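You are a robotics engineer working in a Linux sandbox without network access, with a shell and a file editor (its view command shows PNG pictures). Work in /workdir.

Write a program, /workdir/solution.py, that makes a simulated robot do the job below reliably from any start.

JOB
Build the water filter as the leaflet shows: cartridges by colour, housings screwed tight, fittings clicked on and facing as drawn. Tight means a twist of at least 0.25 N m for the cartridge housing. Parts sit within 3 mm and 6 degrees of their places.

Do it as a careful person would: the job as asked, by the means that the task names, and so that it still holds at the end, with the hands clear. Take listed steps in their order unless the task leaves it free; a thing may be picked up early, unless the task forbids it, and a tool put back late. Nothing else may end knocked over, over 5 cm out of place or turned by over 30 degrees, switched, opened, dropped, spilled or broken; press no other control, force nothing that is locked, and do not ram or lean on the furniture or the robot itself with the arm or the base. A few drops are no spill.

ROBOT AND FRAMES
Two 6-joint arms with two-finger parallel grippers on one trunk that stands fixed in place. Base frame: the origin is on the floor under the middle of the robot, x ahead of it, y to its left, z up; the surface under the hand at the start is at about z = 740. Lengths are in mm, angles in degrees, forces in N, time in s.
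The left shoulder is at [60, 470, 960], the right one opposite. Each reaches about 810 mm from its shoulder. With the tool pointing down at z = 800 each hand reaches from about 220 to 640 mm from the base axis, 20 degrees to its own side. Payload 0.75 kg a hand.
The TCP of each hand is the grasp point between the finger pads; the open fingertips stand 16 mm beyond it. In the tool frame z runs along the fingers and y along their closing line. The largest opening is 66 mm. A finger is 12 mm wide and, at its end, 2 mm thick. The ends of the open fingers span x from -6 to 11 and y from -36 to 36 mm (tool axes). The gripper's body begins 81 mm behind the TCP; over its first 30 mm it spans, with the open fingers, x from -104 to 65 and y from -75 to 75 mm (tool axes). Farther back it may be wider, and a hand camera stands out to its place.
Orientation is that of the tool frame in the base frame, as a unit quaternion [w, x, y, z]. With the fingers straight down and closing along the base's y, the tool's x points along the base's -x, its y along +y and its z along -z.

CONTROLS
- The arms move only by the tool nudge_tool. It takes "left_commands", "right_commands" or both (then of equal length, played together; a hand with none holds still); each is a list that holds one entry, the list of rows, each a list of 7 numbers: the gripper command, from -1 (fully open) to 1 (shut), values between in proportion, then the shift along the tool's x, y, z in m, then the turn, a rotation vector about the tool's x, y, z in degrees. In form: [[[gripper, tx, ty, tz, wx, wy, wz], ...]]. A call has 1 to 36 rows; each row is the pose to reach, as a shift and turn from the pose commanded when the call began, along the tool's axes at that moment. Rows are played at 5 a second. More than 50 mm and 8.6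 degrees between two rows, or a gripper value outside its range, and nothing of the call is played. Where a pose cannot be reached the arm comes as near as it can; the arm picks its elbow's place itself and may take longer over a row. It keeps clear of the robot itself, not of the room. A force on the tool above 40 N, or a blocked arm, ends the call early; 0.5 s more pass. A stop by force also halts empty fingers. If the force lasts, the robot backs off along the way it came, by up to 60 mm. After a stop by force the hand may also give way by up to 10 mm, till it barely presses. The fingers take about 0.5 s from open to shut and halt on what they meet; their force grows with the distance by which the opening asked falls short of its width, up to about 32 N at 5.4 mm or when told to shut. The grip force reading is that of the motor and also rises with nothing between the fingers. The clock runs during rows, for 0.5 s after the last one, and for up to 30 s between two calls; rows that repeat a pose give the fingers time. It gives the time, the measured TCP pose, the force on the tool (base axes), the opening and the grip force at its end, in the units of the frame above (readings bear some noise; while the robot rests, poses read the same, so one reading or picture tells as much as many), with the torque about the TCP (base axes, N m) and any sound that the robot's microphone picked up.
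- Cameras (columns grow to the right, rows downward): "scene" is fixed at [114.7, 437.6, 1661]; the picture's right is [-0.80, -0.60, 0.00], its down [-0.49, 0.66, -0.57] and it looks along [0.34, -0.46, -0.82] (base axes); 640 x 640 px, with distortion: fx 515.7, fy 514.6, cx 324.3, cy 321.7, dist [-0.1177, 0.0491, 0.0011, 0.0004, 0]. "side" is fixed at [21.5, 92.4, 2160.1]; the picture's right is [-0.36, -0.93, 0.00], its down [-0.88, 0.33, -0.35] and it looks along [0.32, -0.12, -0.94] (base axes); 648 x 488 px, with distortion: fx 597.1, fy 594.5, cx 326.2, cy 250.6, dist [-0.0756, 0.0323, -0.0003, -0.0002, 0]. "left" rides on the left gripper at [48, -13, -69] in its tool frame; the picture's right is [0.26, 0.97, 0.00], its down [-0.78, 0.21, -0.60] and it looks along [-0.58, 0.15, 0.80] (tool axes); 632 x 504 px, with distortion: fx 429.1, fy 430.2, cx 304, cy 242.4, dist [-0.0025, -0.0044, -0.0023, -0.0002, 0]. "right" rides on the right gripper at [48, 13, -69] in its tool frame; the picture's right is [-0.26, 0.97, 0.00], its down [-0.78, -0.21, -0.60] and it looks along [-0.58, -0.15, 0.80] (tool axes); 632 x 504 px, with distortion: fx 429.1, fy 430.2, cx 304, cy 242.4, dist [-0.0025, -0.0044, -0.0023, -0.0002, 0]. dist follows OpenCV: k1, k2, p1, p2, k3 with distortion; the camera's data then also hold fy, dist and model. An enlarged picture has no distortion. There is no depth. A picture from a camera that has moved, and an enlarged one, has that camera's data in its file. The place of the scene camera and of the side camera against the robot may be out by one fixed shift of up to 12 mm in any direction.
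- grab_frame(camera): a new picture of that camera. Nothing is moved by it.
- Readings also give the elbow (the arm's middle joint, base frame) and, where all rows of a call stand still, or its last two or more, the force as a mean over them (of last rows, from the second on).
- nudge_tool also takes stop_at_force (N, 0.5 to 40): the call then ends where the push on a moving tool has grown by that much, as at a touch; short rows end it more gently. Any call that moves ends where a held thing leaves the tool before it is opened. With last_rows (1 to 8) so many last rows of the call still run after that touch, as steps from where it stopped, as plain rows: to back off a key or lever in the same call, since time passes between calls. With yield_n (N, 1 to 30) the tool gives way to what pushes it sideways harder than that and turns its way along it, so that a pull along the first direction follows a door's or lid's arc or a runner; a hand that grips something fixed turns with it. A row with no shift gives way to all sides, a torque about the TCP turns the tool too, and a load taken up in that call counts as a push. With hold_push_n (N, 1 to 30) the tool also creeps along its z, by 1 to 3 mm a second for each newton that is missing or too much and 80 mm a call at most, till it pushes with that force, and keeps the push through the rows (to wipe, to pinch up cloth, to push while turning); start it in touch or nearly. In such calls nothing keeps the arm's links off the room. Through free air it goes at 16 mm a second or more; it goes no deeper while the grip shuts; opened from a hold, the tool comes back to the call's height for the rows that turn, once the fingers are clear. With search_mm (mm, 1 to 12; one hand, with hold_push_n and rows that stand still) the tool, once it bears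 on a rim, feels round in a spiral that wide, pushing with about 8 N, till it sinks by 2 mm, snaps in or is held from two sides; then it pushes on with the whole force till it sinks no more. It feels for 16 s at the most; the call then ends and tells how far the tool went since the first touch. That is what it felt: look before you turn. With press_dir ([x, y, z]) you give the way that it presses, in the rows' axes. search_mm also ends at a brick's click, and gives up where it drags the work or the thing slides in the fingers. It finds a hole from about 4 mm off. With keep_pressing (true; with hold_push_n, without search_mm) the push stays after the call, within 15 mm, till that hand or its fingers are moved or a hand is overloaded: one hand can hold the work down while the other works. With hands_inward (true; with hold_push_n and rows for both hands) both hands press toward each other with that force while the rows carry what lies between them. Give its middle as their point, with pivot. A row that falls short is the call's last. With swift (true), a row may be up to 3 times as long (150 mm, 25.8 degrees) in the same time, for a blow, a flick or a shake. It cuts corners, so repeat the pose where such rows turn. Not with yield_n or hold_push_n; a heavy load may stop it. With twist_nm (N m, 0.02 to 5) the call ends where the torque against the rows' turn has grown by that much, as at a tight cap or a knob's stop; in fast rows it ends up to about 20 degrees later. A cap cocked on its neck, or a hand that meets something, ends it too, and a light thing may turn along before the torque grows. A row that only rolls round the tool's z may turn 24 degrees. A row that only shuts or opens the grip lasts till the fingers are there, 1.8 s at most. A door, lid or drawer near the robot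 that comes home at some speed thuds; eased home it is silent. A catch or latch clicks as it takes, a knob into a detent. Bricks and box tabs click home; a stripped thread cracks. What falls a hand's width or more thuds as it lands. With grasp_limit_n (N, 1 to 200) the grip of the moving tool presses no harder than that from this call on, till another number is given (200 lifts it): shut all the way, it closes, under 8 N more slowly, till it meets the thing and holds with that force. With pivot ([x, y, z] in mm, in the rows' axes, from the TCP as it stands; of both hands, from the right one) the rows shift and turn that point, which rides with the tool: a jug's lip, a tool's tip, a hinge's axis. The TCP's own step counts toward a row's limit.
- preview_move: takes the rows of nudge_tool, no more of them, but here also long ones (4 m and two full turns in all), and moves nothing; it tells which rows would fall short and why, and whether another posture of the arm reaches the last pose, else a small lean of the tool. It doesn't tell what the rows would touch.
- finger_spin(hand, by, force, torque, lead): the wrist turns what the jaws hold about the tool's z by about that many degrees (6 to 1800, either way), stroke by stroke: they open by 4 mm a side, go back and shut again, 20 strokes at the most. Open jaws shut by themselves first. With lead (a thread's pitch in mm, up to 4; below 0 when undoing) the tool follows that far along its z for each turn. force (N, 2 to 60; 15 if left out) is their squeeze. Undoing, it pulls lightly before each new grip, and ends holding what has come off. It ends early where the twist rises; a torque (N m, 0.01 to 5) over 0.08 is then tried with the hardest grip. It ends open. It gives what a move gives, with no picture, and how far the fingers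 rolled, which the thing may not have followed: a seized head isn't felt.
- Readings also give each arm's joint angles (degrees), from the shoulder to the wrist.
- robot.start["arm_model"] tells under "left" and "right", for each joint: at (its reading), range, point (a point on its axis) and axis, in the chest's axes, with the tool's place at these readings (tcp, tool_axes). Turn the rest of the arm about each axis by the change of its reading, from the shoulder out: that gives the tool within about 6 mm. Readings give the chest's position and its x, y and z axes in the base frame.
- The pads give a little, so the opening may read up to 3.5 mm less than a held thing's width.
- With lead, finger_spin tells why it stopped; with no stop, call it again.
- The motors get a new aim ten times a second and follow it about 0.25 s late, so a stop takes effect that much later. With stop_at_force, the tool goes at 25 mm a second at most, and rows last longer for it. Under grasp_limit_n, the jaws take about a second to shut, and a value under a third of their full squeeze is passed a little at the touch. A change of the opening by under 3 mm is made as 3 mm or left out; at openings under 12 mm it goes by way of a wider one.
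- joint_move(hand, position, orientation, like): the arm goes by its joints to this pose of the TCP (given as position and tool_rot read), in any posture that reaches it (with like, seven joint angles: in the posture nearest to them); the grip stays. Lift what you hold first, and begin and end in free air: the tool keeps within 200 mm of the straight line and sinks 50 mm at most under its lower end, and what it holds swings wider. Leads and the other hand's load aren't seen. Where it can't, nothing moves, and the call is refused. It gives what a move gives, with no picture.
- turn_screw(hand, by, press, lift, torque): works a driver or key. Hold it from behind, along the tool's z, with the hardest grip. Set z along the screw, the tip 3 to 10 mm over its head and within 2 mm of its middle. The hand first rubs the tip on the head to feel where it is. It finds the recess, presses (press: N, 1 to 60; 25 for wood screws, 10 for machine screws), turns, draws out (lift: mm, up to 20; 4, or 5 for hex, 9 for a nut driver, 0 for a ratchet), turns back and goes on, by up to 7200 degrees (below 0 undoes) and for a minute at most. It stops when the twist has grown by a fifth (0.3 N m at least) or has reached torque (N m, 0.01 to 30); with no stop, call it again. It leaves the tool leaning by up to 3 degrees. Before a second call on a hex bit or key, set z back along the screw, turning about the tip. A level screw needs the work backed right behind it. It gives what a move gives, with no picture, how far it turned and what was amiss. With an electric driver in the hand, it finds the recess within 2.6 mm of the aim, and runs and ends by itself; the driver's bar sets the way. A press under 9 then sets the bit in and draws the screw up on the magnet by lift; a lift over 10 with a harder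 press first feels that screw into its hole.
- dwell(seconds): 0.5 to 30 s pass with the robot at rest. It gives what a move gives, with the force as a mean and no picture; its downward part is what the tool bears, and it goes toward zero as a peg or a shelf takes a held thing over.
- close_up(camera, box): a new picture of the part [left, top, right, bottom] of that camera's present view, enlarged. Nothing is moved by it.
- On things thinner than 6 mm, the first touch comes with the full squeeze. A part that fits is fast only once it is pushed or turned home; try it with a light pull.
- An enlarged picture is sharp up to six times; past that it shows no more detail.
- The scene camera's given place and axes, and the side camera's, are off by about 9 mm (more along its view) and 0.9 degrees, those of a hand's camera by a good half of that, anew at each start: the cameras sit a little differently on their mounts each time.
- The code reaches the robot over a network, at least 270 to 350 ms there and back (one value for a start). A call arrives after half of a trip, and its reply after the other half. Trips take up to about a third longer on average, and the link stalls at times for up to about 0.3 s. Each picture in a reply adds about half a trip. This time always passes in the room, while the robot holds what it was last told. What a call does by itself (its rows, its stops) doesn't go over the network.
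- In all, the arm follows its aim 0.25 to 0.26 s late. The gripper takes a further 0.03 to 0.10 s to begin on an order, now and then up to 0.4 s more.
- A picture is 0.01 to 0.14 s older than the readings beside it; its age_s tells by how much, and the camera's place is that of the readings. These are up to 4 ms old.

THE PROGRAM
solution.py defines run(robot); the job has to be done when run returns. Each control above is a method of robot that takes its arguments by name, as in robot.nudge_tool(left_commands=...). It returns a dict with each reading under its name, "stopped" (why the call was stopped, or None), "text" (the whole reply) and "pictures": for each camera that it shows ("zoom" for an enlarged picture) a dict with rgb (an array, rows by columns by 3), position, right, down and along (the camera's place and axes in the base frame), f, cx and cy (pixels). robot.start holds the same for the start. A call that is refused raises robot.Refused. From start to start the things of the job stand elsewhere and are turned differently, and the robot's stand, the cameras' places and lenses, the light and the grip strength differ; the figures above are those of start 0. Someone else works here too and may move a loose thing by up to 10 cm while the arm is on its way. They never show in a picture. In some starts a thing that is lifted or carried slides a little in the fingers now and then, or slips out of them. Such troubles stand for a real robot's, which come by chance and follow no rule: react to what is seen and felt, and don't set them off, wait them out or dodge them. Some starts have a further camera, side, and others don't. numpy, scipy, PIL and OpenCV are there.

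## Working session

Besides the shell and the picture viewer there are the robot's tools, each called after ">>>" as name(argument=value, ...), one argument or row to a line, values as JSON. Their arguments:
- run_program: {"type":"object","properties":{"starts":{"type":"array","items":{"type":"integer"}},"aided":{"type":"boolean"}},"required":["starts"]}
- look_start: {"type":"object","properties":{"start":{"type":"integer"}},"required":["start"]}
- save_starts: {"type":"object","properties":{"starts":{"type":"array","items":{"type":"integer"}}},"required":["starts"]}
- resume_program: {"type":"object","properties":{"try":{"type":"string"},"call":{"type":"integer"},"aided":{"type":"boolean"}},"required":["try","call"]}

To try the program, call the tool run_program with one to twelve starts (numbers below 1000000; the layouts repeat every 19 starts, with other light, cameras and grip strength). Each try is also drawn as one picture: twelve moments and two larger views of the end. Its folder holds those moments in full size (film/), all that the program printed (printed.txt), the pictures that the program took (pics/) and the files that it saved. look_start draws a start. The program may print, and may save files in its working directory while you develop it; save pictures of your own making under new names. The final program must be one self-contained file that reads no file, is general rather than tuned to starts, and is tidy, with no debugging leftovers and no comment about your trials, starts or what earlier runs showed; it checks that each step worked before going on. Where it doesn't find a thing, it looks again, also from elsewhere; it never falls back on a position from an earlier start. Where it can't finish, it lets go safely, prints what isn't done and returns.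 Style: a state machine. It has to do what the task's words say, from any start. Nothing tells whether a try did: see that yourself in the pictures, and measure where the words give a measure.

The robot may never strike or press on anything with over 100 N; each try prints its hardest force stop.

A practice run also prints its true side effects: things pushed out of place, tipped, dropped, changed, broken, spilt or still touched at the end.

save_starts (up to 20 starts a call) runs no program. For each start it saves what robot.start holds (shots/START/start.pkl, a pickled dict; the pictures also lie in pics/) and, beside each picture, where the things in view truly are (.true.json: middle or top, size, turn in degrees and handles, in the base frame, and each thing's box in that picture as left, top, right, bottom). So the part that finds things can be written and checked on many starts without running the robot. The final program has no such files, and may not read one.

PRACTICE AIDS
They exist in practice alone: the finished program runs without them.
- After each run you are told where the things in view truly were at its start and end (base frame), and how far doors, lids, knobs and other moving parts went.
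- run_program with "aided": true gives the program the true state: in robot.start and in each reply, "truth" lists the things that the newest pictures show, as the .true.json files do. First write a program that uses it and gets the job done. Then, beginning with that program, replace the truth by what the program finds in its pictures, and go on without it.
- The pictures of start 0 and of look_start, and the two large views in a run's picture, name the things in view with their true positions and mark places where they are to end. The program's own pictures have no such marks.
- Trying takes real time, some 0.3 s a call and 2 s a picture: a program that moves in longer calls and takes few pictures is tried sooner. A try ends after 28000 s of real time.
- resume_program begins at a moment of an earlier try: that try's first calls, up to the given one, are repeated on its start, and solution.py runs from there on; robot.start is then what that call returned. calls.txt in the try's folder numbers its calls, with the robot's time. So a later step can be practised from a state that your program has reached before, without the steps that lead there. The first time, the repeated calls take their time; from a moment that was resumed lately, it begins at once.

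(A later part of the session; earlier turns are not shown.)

View /workdir/v/a.png

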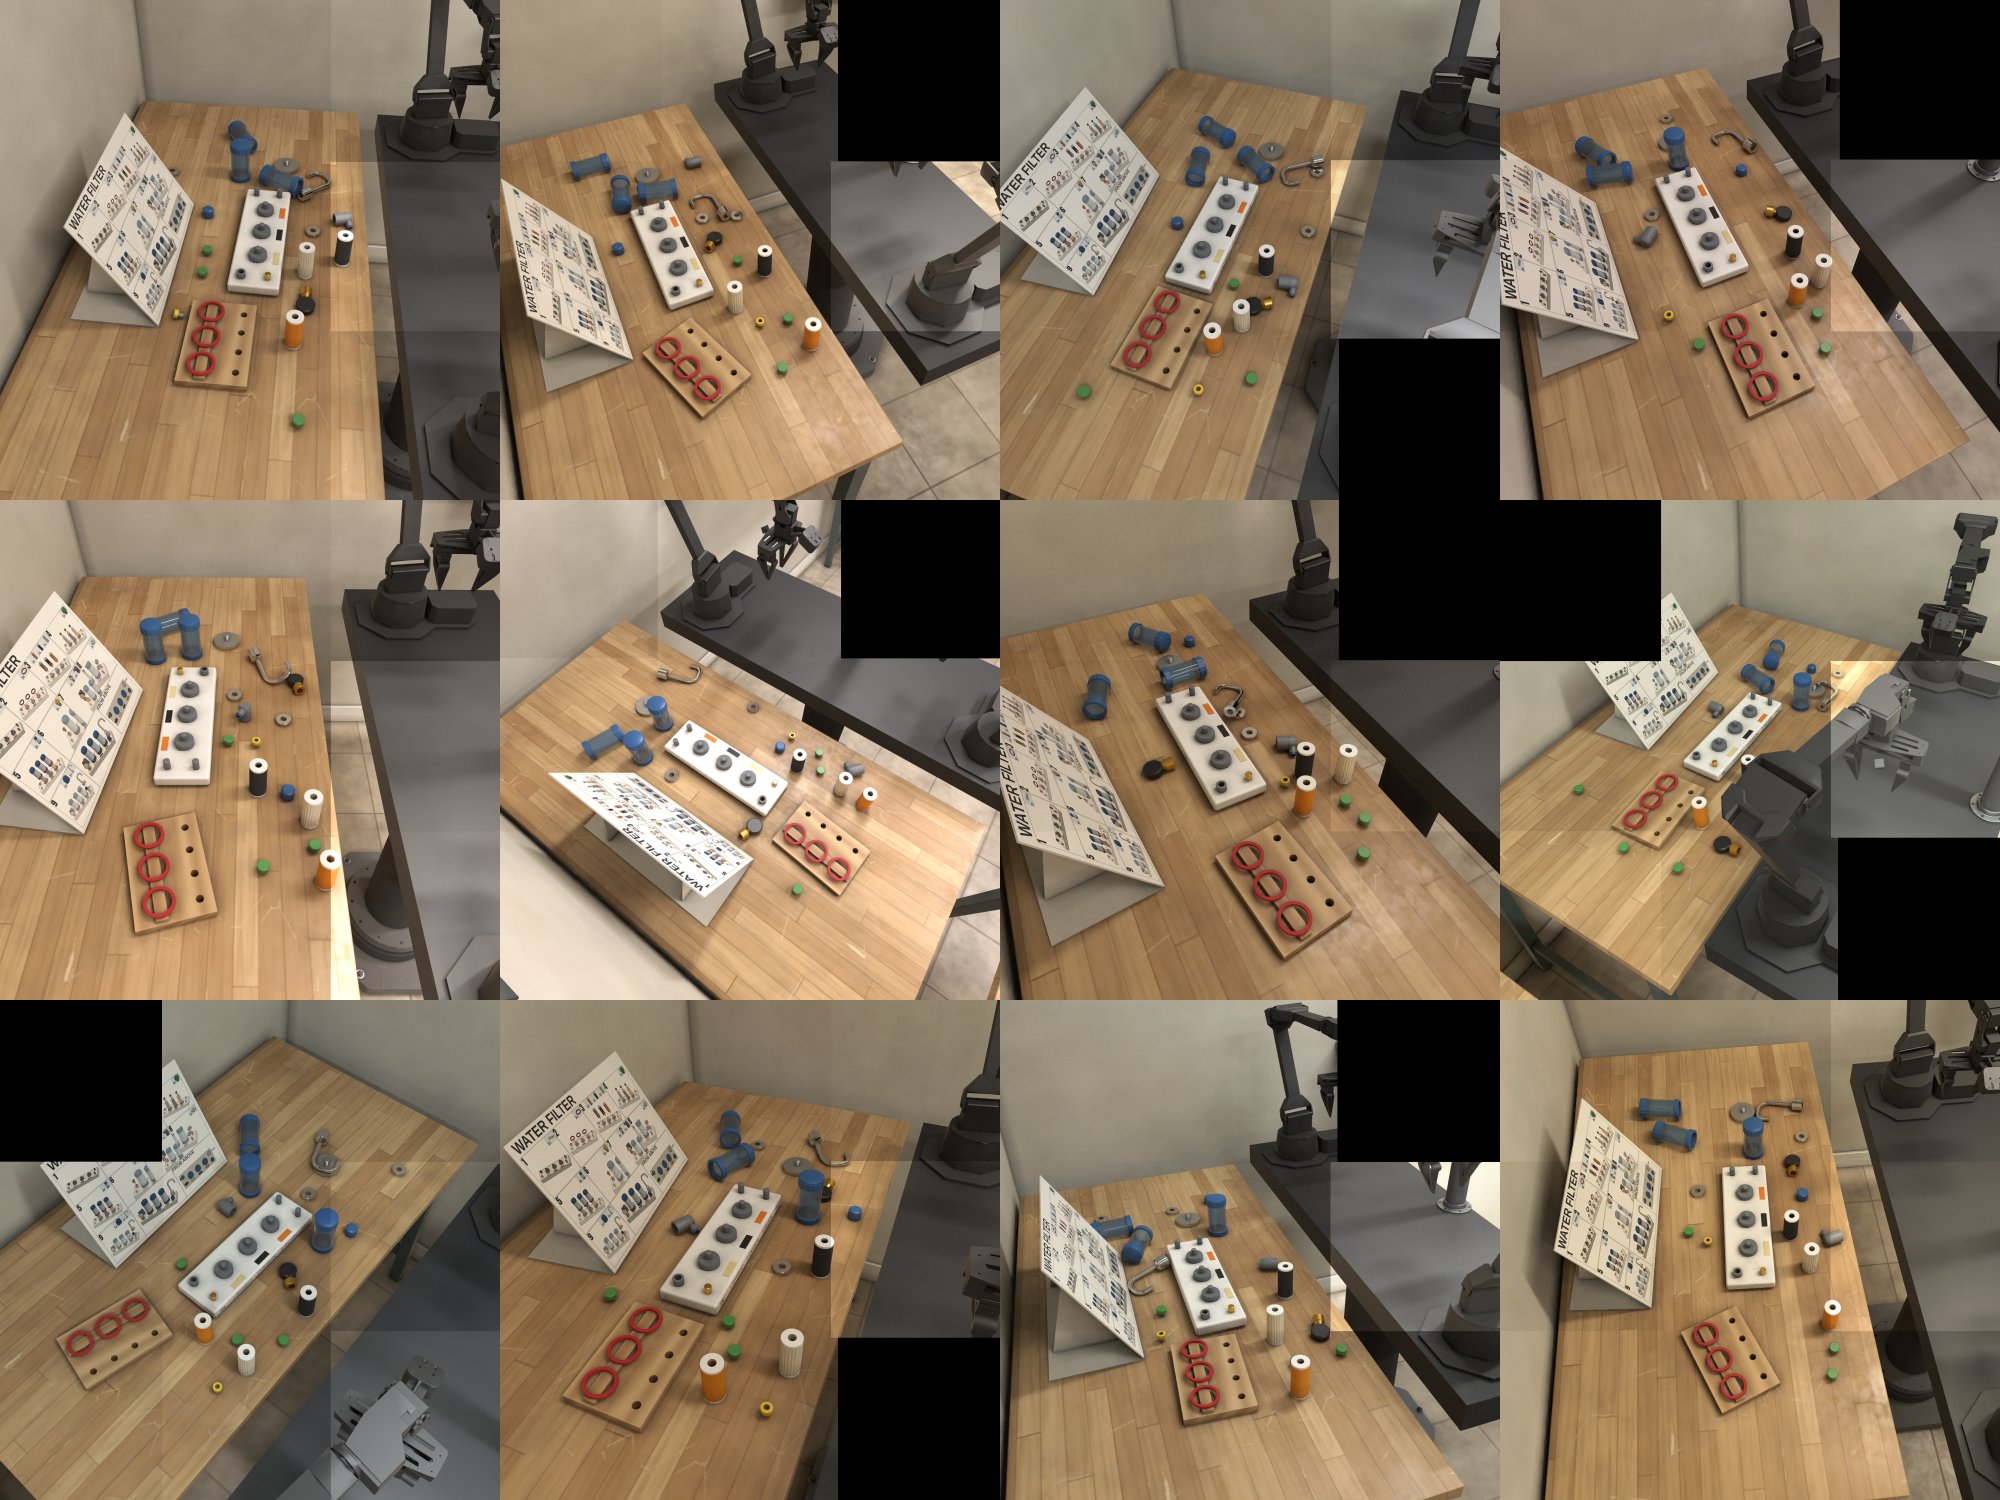

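```bash
cd /workdir && ls -la . src dev runs && wc -l src/*.py dev/*.py
```

```text
.:
total 44
drwxr-xr-x  9 agent agent 4096 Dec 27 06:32 .
drwxr-xr-x 22 root  root  4096 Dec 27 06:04 ..
drwxr-xr-x  2 agent agent 4096 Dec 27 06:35 dev
drwxr-xr-x  2 agent agent 4096 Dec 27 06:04 pics
drwxr-xr-x 19 agent agent 4096 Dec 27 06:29 runs
drwxr-xr-x 21 agent agent 4096 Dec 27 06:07 shots
-rw-r--r--  1 agent agent 3278 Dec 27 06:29 solution.py
drwxr-xr-x  2 agent agent 4096 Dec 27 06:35 src
drwxr-xr-x  3 agent agent 4096 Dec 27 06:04 start0
drwxr-xr-x  2 agent agent 4096 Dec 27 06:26 v

dev:
total 72940
drwxr-xr-x 2 agent agent     4096 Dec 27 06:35 .
drwxr-xr-x 9 agent agent     4096 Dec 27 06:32 ..
-rw-r--r-- 1 agent agent     2247 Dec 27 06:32 cal1.py
-rw-r--r-- 1 agent agent      856 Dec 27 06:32 core.py
-rw-r--r-- 1 agent agent     1392 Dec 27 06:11 e1.py
-rw-r--r-- 1 agent agent     1012 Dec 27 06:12 e2.py
-rw-r--r-- 1 agent agent     1133 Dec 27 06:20 e3.py
-rw-r--r-- 1 agent agent     2786 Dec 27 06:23 e4.py
-rw-r--r-- 1 agent agent      887 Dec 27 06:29 e5.py
-rw-r--r-- 1 agent agent     2254 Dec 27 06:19 errfit.py
-rw-r--r-- 1 agent agent      579 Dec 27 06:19 errs.py
-rw-r--r-- 1 agent agent     8695 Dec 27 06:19 fb.pkl
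-rw-r--r-- 1 agent agent     3990 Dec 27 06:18 fitbase.py
-rw-r--r-- 1 agent agent     5169 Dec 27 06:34 fitparts.py
-rw-r--r-- 1 agent agent     2391 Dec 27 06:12 kin0.py
-rw-r--r-- 1 agent agent      784 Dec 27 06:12 mont.py
-rw-r--r-- 1 agent agent      655 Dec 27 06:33 ortho.py
-rw-r--r-- 1 agent agent 74593444 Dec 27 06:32 parts.pkl
-rw-r--r-- 1 agent agent      923 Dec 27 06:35 surv.py
-rw-r--r-- 1 agent agent     4968 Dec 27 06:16 vis0.py

runs:
total 76
drwxr-xr-x 19 agent agent 4096 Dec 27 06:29 .
drwxr-xr-x  9 agent agent 4096 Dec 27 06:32 ..
drwxr-xr-x  4 agent agent 4096 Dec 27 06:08 002_start1
drwxr-xr-x  4 agent agent 4096 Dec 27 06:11 003_start1
drwxr-xr-x  4 agent agent 4096 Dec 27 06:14 004_start1
drwxr-xr-x  4 agent agent 4096 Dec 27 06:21 005_start1
drwxr-xr-x  4 agent agent 4096 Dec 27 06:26 006_start1
drwxr-xr-x  4 agent agent 4096 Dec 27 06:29 007_start19
drwxr-xr-x  4 agent agent 4096 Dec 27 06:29 007_start21
drwxr-xr-x  4 agent agent 4096 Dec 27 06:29 007_start22
drwxr-xr-x  4 agent agent 4096 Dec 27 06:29 007_start23
drwxr-xr-x  4 agent agent 4096 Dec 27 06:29 007_start24
drwxr-xr-x  4 agent agent 4096 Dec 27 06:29 007_start25
drwxr-xr-x  4 agent agent 4096 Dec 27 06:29 007_start26
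drwxr-xr-x  4 agent agent 4096 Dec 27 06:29 007_start27
drwxr-xr-x  4 agent agent 4096 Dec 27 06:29 007_start28
drwxr-xr-x  4 agent agent 4096 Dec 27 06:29 007_start29
drwxr-xr-x  4 agent agent 4096 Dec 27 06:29 007_start30
drwxr-xr-x  4 agent agent 4096 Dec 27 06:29 007_start31

src:
total 44
drwxr-xr-x 2 agent agent 4096 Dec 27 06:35 .
drwxr-xr-x 9 agent agent 4096 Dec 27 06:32 ..
-rw-r--r-- 1 agent agent 5256 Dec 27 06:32 a_geometry.py
-rw-r--r-- 1 agent agent 8456 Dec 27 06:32 b_shapes.py
-rw-r--r-- 1 agent agent 4692 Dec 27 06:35 c_parts.py
-rw-r--r-- 1 agent agent 7175 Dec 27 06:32 d_vision.py
  158 src/a_geometry.py
  171 src/b_shapes.py
   89 src/c_parts.py
  152 src/d_vision.py
   29 dev/cal1.py
   16 dev/core.py
   23 dev/e1.py
   20 dev/e2.py
   20 dev/e3.py
   40 dev/e4.py
   15 dev/e5.py
   36 dev/errfit.py
   10 dev/errs.py
   67 dev/fitbase.py
   50 dev/fitparts.py
   49 dev/kin0.py
   16 dev/mont.py
   10 dev/ortho.py
   14 dev/surv.py
   78 dev/vis0.py
 1063 total
```

```bash
cd /workdir && cat src/a_geometry.py src/b_shapes.py
```

```text
"""Builds the water filter of the leaflet with two arms.

Lengths are in mm and angles in degrees. A pose is a 4 x 4 matrix.
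"""
import cv2
import numpy as np
from scipy.optimize import least_squares
from scipy.spatial import ConvexHull
from scipy.spatial.transform import Rotation

TABLE = 740.0
X, Y, Z = np.eye(3)
HANDS = ("left", "right")


# ---------------------------------------------------------------- geometry

def norm(v):
    return np.linalg.norm(v, axis=-1)


def unit(v):
    v = np.asarray(v, float)
    return v / (norm(v)[..., None] + 1e-12)


def dot(a, b):
    return (a * b).sum(-1)


def angle(a, b):
    return np.degrees(np.arccos(np.clip(dot(unit(a), unit(b)), -1, 1)))


def wrap(degrees):
    return (degrees + 180) % 360 - 180


def rot(vector):
    """Rotation matrix of a rotation vector."""
    return Rotation.from_rotvec(np.radians(vector)).as_matrix()


def rot_vector(R):
    return np.degrees(Rotation.from_matrix(R[..., :3, :3]).as_rotvec())


def about(axis, degrees):
    """Rotation matrices about axis 0, 1 or 2."""
    a = np.radians(degrees)
    i, j = (axis + 1) % 3, (axis + 2) % 3
    R = np.zeros(np.shape(a) + (3, 3))
    R[..., axis, axis] = 1
    R[..., i, i] = R[..., j, j] = np.cos(a)
    R[..., j, i] = np.sin(a)
    R[..., i, j] = -np.sin(a)
    return R


def pose(p=(0, 0, 0), R=np.eye(3)):
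    T = np.zeros(np.broadcast_shapes(np.shape(p)[:-1], np.shape(R)[:-2]) + (4, 4))
    T[..., :3, :3], T[..., :3, 3], T[..., 3, 3] = R, p, 1
    return T


def inverse(T):
    R = np.swapaxes(T[..., :3, :3], -1, -2)
    return pose(-(R @ T[..., :3, 3:])[..., 0], R)


def apply(T, points):
    points = np.asarray(points, float)
    if points.ndim == 1:
        return T[..., :3, :3] @ points + T[..., :3, 3]
    return points @ np.swapaxes(T[..., :3, :3], -1, -2) + T[..., None, :3, 3]


def shifted(T, shift):
    return pose(shift) @ T


def moved(T, step, centre):
    """T shifted by step[:3] and turned by step[3:] about a point, in world axes."""
    R = rot(step[3:])
    return pose(centre + step[:3] - R @ centre, R) @ T


def difference(A, B, point=(0, 0, 0)):
    """The shift of a body point and the turn that lead from pose A to pose B."""
    turn = B[..., :3, :3] @ np.swapaxes(A[..., :3, :3], -1, -2)
    return np.concatenate([apply(B, point) - apply(A, point), rot_vector(turn)], -1)


def align(a, b):
    """The smallest rotation that takes direction a to direction b."""
    axis = np.cross(a, b)
    if norm(axis) < 1e-9:
        axis = np.cross(a, [0.3, 0.5, 0.8])
    return rot(unit(axis) * angle(a, b))


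def heading(v):
    return np.degrees(np.arctan2(v[..., 1], v[..., 0]))


# ---------------------------------------------------------------- kinematics

SHOULDER = {"left": np.array([60.0, 470, 960]), "right": np.array([60.0, -470, 960])}
MIRROR = {"left": np.array([-1, 1, 1, -1, 1, -1]), "right": np.ones(6)}
UPPER_ARM, FOREARM, HAND_LENGTH = np.hypot(300, 60), 300.0, 199.8
ELBOW_SET = np.degrees(np.arctan2(60, 300))
FLANGE = about(1, 90.0)
JOINT_RANGE = np.array([[-115, 115], [-80, 68], [12, 165], [-150, 150], [8, 123], [-172, 172]])


def chain(hand, q):
    """Tool pose, elbow, wrist and the six joint axes for joint angles q."""
    q = np.asarray(q, float) * MIRROR[hand]
    waist = about(2, q[..., 0])
    elbow = SHOULDER[hand] + (waist @ about(1, q[..., 1] + ELBOW_SET))[..., 2] * UPPER_ARM
    forearm = waist @ about(1, q[..., 1] + q[..., 2] - 90)
    wrist = elbow + forearm[..., 0] * FOREARM
    rolled = forearm @ about(0, q[..., 3])
    R = rolled @ about(1, q[..., 4]) @ about(0, q[..., 5]) @ FLANGE
    axes = np.stack([waist[..., 2], waist[..., 1], waist[..., 1],
                     forearm[..., 0], rolled[..., 1], R[..., 2]], -2)
    return pose(wrist + R[..., 2] * HAND_LENGTH, R), elbow, wrist, axes * MIRROR[hand][:, None]


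def forward(hand, q):
    return chain(hand, q)[0]


def jacobian(hand, q):
    """Tool shift and turn for each degree of each joint."""
    T, elbow, wrist, axes = chain(hand, q)
    points = np.array([SHOULDER[hand]] * 2 + [elbow] + [wrist] * 3)
    return np.hstack([np.radians(np.cross(axes, T[:3, 3] - points)), axes]).T


def joints_for(hand, T):
    """Elbow-up joint angles for tool poses; NaN where the arm is too short."""
    w = T[..., :3, 3] - T[..., :3, 2] * HAND_LENGTH - SHOULDER[hand]
    span, out = norm(w), norm(w[..., :2])
    cosine = (UPPER_ARM ** 2 + span ** 2 - FOREARM ** 2) / (2 * UPPER_ARM * span)
    upper = np.arctan2(out, w[..., 2]) - np.arccos(np.where(abs(cosine) <= 1, cosine, np.nan))
    pitch = np.degrees(np.arctan2(UPPER_ARM * np.cos(upper) - w[..., 2], out - UPPER_ARM * np.sin(upper)))
    lift = np.degrees(upper) - ELBOW_SET
    M = about(1, -pitch) @ about(2, -heading(w)) @ T[..., :3, :3] @ FLANGE.T
    wrist = np.degrees([np.arctan2(M[..., 1, 0], -M[..., 2, 0]), np.arccos(np.clip(M[..., 0, 0], -1, 1)),
                        np.arctan2(M[..., 0, 1], M[..., 0, 2])])
    return np.stack([heading(w), lift, pitch + 90 - lift, *wrist], -1) * MIRROR[hand]


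def joint_margin(q):
    """How far the joints are from the ends of their working range."""
    margin = np.minimum(q - JOINT_RANGE[:, 0], JOINT_RANGE[:, 1] - q).min(-1)
    return np.nan_to_num(margin, nan=-99.0)


# ---------------------------------------------------------------- shapes

class Cylinder:
    """A solid or hollow cylinder along the z of its frame."""

    def __init__(self, frame, radius, low, high, bore=0.0):
        self.into = inverse(frame @ pose(Z * (low + high) / 2))
        self.radius, self.half, self.bore = radius, (high - low) / 2, bore

    def distance(self, points):
        p = apply(self.into, points)
        a, b = np.hypot(p[..., 0], p[..., 1]) - self.radius, abs(p[..., 2]) - self.half
        return np.hypot(np.maximum(a, 0), np.maximum(b, 0)) + np.minimum(np.maximum(a, b), 0)

    def hides(self, points, eye, grow):
        p = apply(self.into, points)
        d = apply(self.into, eye) - p + 1e-7
        a, b = dot(d[:, :2], d[:, :2]), dot(p[:, :2], d[:, :2])
        square = b * b - a * (dot(p[:, :2], p[:, :2]) - (self.radius + grow) ** 2)
        root = np.sqrt(np.maximum(square, 0))
        ends = (np.array([[-1], [1]]) * (self.half + grow) - p[:, 2]) / d[:, 2]
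        enter = np.maximum(np.maximum((-b - root) / a, ends.min(0)), 0)
        leave = np.minimum(np.minimum((-b + root) / a, ends.max(0)), 1)
        hit = (square > 0) & (enter < leave)
        if self.bore:
            widest = np.maximum(*(norm(p[:, :2] + d[:, :2] * t[:, None]) for t in (enter, leave)))
            hit &= widest > self.bore - grow
        return hit

    def surface(self, spacing):
        count = max(6, int(2 * np.pi * self.radius / spacing))
        ring = about(2, np.arange(count) * 360 / count)[..., 0] * self.radius
        levels = np.linspace(-self.half, self.half, int(2 * self.half / spacing) + 2)
        points = [ring + Z * z for z in levels] + [[Z * self.half, -Z * self.half]]
        return apply(inverse(self.into), np.vstack(points))


class Hull:
    """The convex hull of some corners."""

    def __init__(self, corners):
        self.corners = np.array(corners, float)
        self.planes = np.unique(ConvexHull(self.corners).equations.round(5), axis=0)

    @classmethod
    def box(cls, xs, ys, zs):
        return cls([(x, y, z) for x in xs for y in ys for z in zs])

    def distance(self, points):
        return (points @ self.planes[:, :3].T + self.planes[:, 3]).max(-1)

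    def hides(self, points, eye, grow):
        height = points @ self.planes[:, :3].T + self.planes[:, 3] - grow
        rate = (eye - points) @ self.planes[:, :3].T + 1e-7
        enter = np.where(rate < 0, -height / rate, 0).max(1)
        leave = np.where(rate > 0, -height / rate, 1).min(1)
        return np.maximum(enter, 0) < np.minimum(leave, 1)

    def surface(self, spacing):
        points = []
        for i, a in enumerate(self.corners):
            for b in self.corners[:i]:
                points.append(np.linspace(a, b, int(norm(a - b) / spacing) + 2))
        points = np.vstack(points)
        points = points[self.distance(points) > -0.5]
        order = np.argsort(norm(points[:, None] - self.corners).min(1), kind="stable")
        first = np.unique(np.floor(points[order] / spacing), axis=0, return_index=True)[1]
        return points[order][first]


class Shape:
    """A rigid thing: edges by which it is seen, and solids that hide and collide."""

    def __init__(self, spacing=3.0):
        self.spacing = spacing
        self.solids, self._rims, self._limbs = [], [], []

    def _count(self, length, least):
        return max(least, int(length / self.spacing))

    def rim(self, points, along, faces, outward, colour, crease, convex=True):
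        """Edge points between two faces; a crease shows even where it is no outline."""
        columns = [points, along, *faces, outward, [COLOURS.index(colour), crease, convex]]
        self._rims.append(np.stack([np.broadcast_to(c, points.shape) for c in columns], 1))

    def limb(self, a, b, radii, colour, least=1, facing=np.zeros(3)):
        """The two outlines of a cone from a to b, where they face the given way."""
        length = norm(b - a)
        count = self._count(length, least)
        t = (np.arange(count)[:, None] + 0.5) / count
        slope = (radii[0] - radii[1]) / np.hypot(length, radii[0] - radii[1])
        for side in (1, -1):
            data = np.hstack([radii[0] + t * (radii[1] - radii[0]), t * 0 + slope, t * 0 + side])
            columns = [a + t * (b - a), unit(b - a), facing, data, [COLOURS.index(colour)] * 3]
            self._limbs.append(np.stack([np.broadcast_to(c, data.shape) for c in columns], 1))

    def lathe(self, profile, colour, frame=np.eye(4), creases=(), bore=0.0):
        """A turned body; the profile is (radius, height) from below, round the outside, to above."""
        profile = np.array(profile, float)
        steps = np.diff(profile, axis=0)
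        normals = unit(np.c_[steps[:, 1], -steps[:, 0]])
        axis = frame[:3, 2]
        for i, (radius, height) in enumerate(profile[1:-1], 1):
            count = self._count(2 * np.pi * round(radius), 14)
            out = about(2, 5 + np.arange(count) * 360 / count)[..., 0] @ frame[:3, :3].T
            faces = [out * n[0] + axis * n[1] for n in normals[i - 1:i + 1]]
            convex = steps[i - 1, 0] * steps[i, 1] > steps[i - 1, 1] * steps[i, 0]
            self.rim(apply(frame, Z * height) + out * radius, np.cross(axis, out), faces,
                     faces[0] + faces[1], colour, i in creases, convex)
        for a, b in zip(profile, profile[1:]):
            if b[1] - a[1] > 1.6:
                self.limb(apply(frame, Z * a[1]), apply(frame, Z * b[1]), (a[0], b[0]), colour)
                self.solids.append(Cylinder(frame, (a[0] + b[0]) / 2, a[1], b[1], bore))
        return self

    def tube(self, path, radius, colour):
        path = np.array(path, float)
        for a, b in zip(path, path[1:]):
            self.limb(a, b, (radius, radius), colour)
            self.solids.append(Cylinder(pose(a, align(Z, b - a)), radius, 0, norm(b - a)))
        return self

    def patch(self, corners, colour):
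        """A flat marking, its corners anticlockwise."""
        corners = np.array(corners, float)
        up = unit(np.cross(corners[1] - corners[0], corners[2] - corners[1]))
        for a, b in zip(corners, np.roll(corners, -1, 0)):
            count = self._count(norm(b - a), 3)
            points = a + (np.arange(count)[:, None] + 1) / (count + 1) * (b - a)
            self.rim(points, unit(b - a), (up, up), np.cross(unit(b - a), up), colour, True)
        return self

    def finish(self):
        self.rims = np.concatenate(self._rims or [np.zeros((0, 6, 3))]).transpose(1, 0, 2)
        self.limbs = np.concatenate(self._limbs or [np.zeros((0, 5, 3))]).transpose(1, 0, 2)
        self.cloud = np.vstack([solid.surface(9.0) for solid in self.solids])
        self.centre = (self.cloud.min(0) + self.cloud.max(0)) / 2
        self.size = norm(self.cloud - self.centre).max()
        return self

    def distance(self, points):
        return np.min([solid.distance(points) for solid in self.solids], 0)

    def hides(self, points, eye, grow):
        return np.any([solid.hides(points, eye, grow) for solid in self.solids], 0)

    def edges(self, eye):
        """All edge samples: place, tangent, outward, colour, and whether the eye sees them."""
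        points, along, first, second, outward, flags = self.rims
        front = [dot(eye - points, face) > 0 for face in (first, second)]
        shown = ((front[0] != front[1]) & (flags[:, 2] > 0)) | (front[0] & front[1] & (flags[:, 1] > 0))
        middle, axis, facing, data, colour = self.limbs
        radius, slope, side = data.T[..., None]
        level = dot(eye - middle, axis)[:, None]
        toward = eye - middle - axis * level
        flat = np.sqrt(1 - slope ** 2)
        cosine = (radius - slope * level / flat) / (norm(toward)[:, None] + 1e-9)
        sine = np.sqrt(np.maximum(1 - cosine ** 2, 0))
        out = unit(toward) * cosine + np.cross(axis, unit(toward)) * sine * side
        points = np.vstack([points, middle + out * radius])
        shown = np.r_[shown, (sine[:, 0] > 0) & (dot(out, facing) >= 0)]
        shown[shown] = ~self.hides(points[shown], eye, -0.4)
        return (points, np.vstack([along, axis * flat - out * slope]),
                np.vstack([outward, out * flat + axis * slope]),
                np.r_[flags[:, 0], colour[:, 0]].astype(int), shown)


COLOURS = ["any", "red", "green", "blue", "yellow", "brass", "orange", "cream", "white", "grey", "black",
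           "glass", "chrome"]
```

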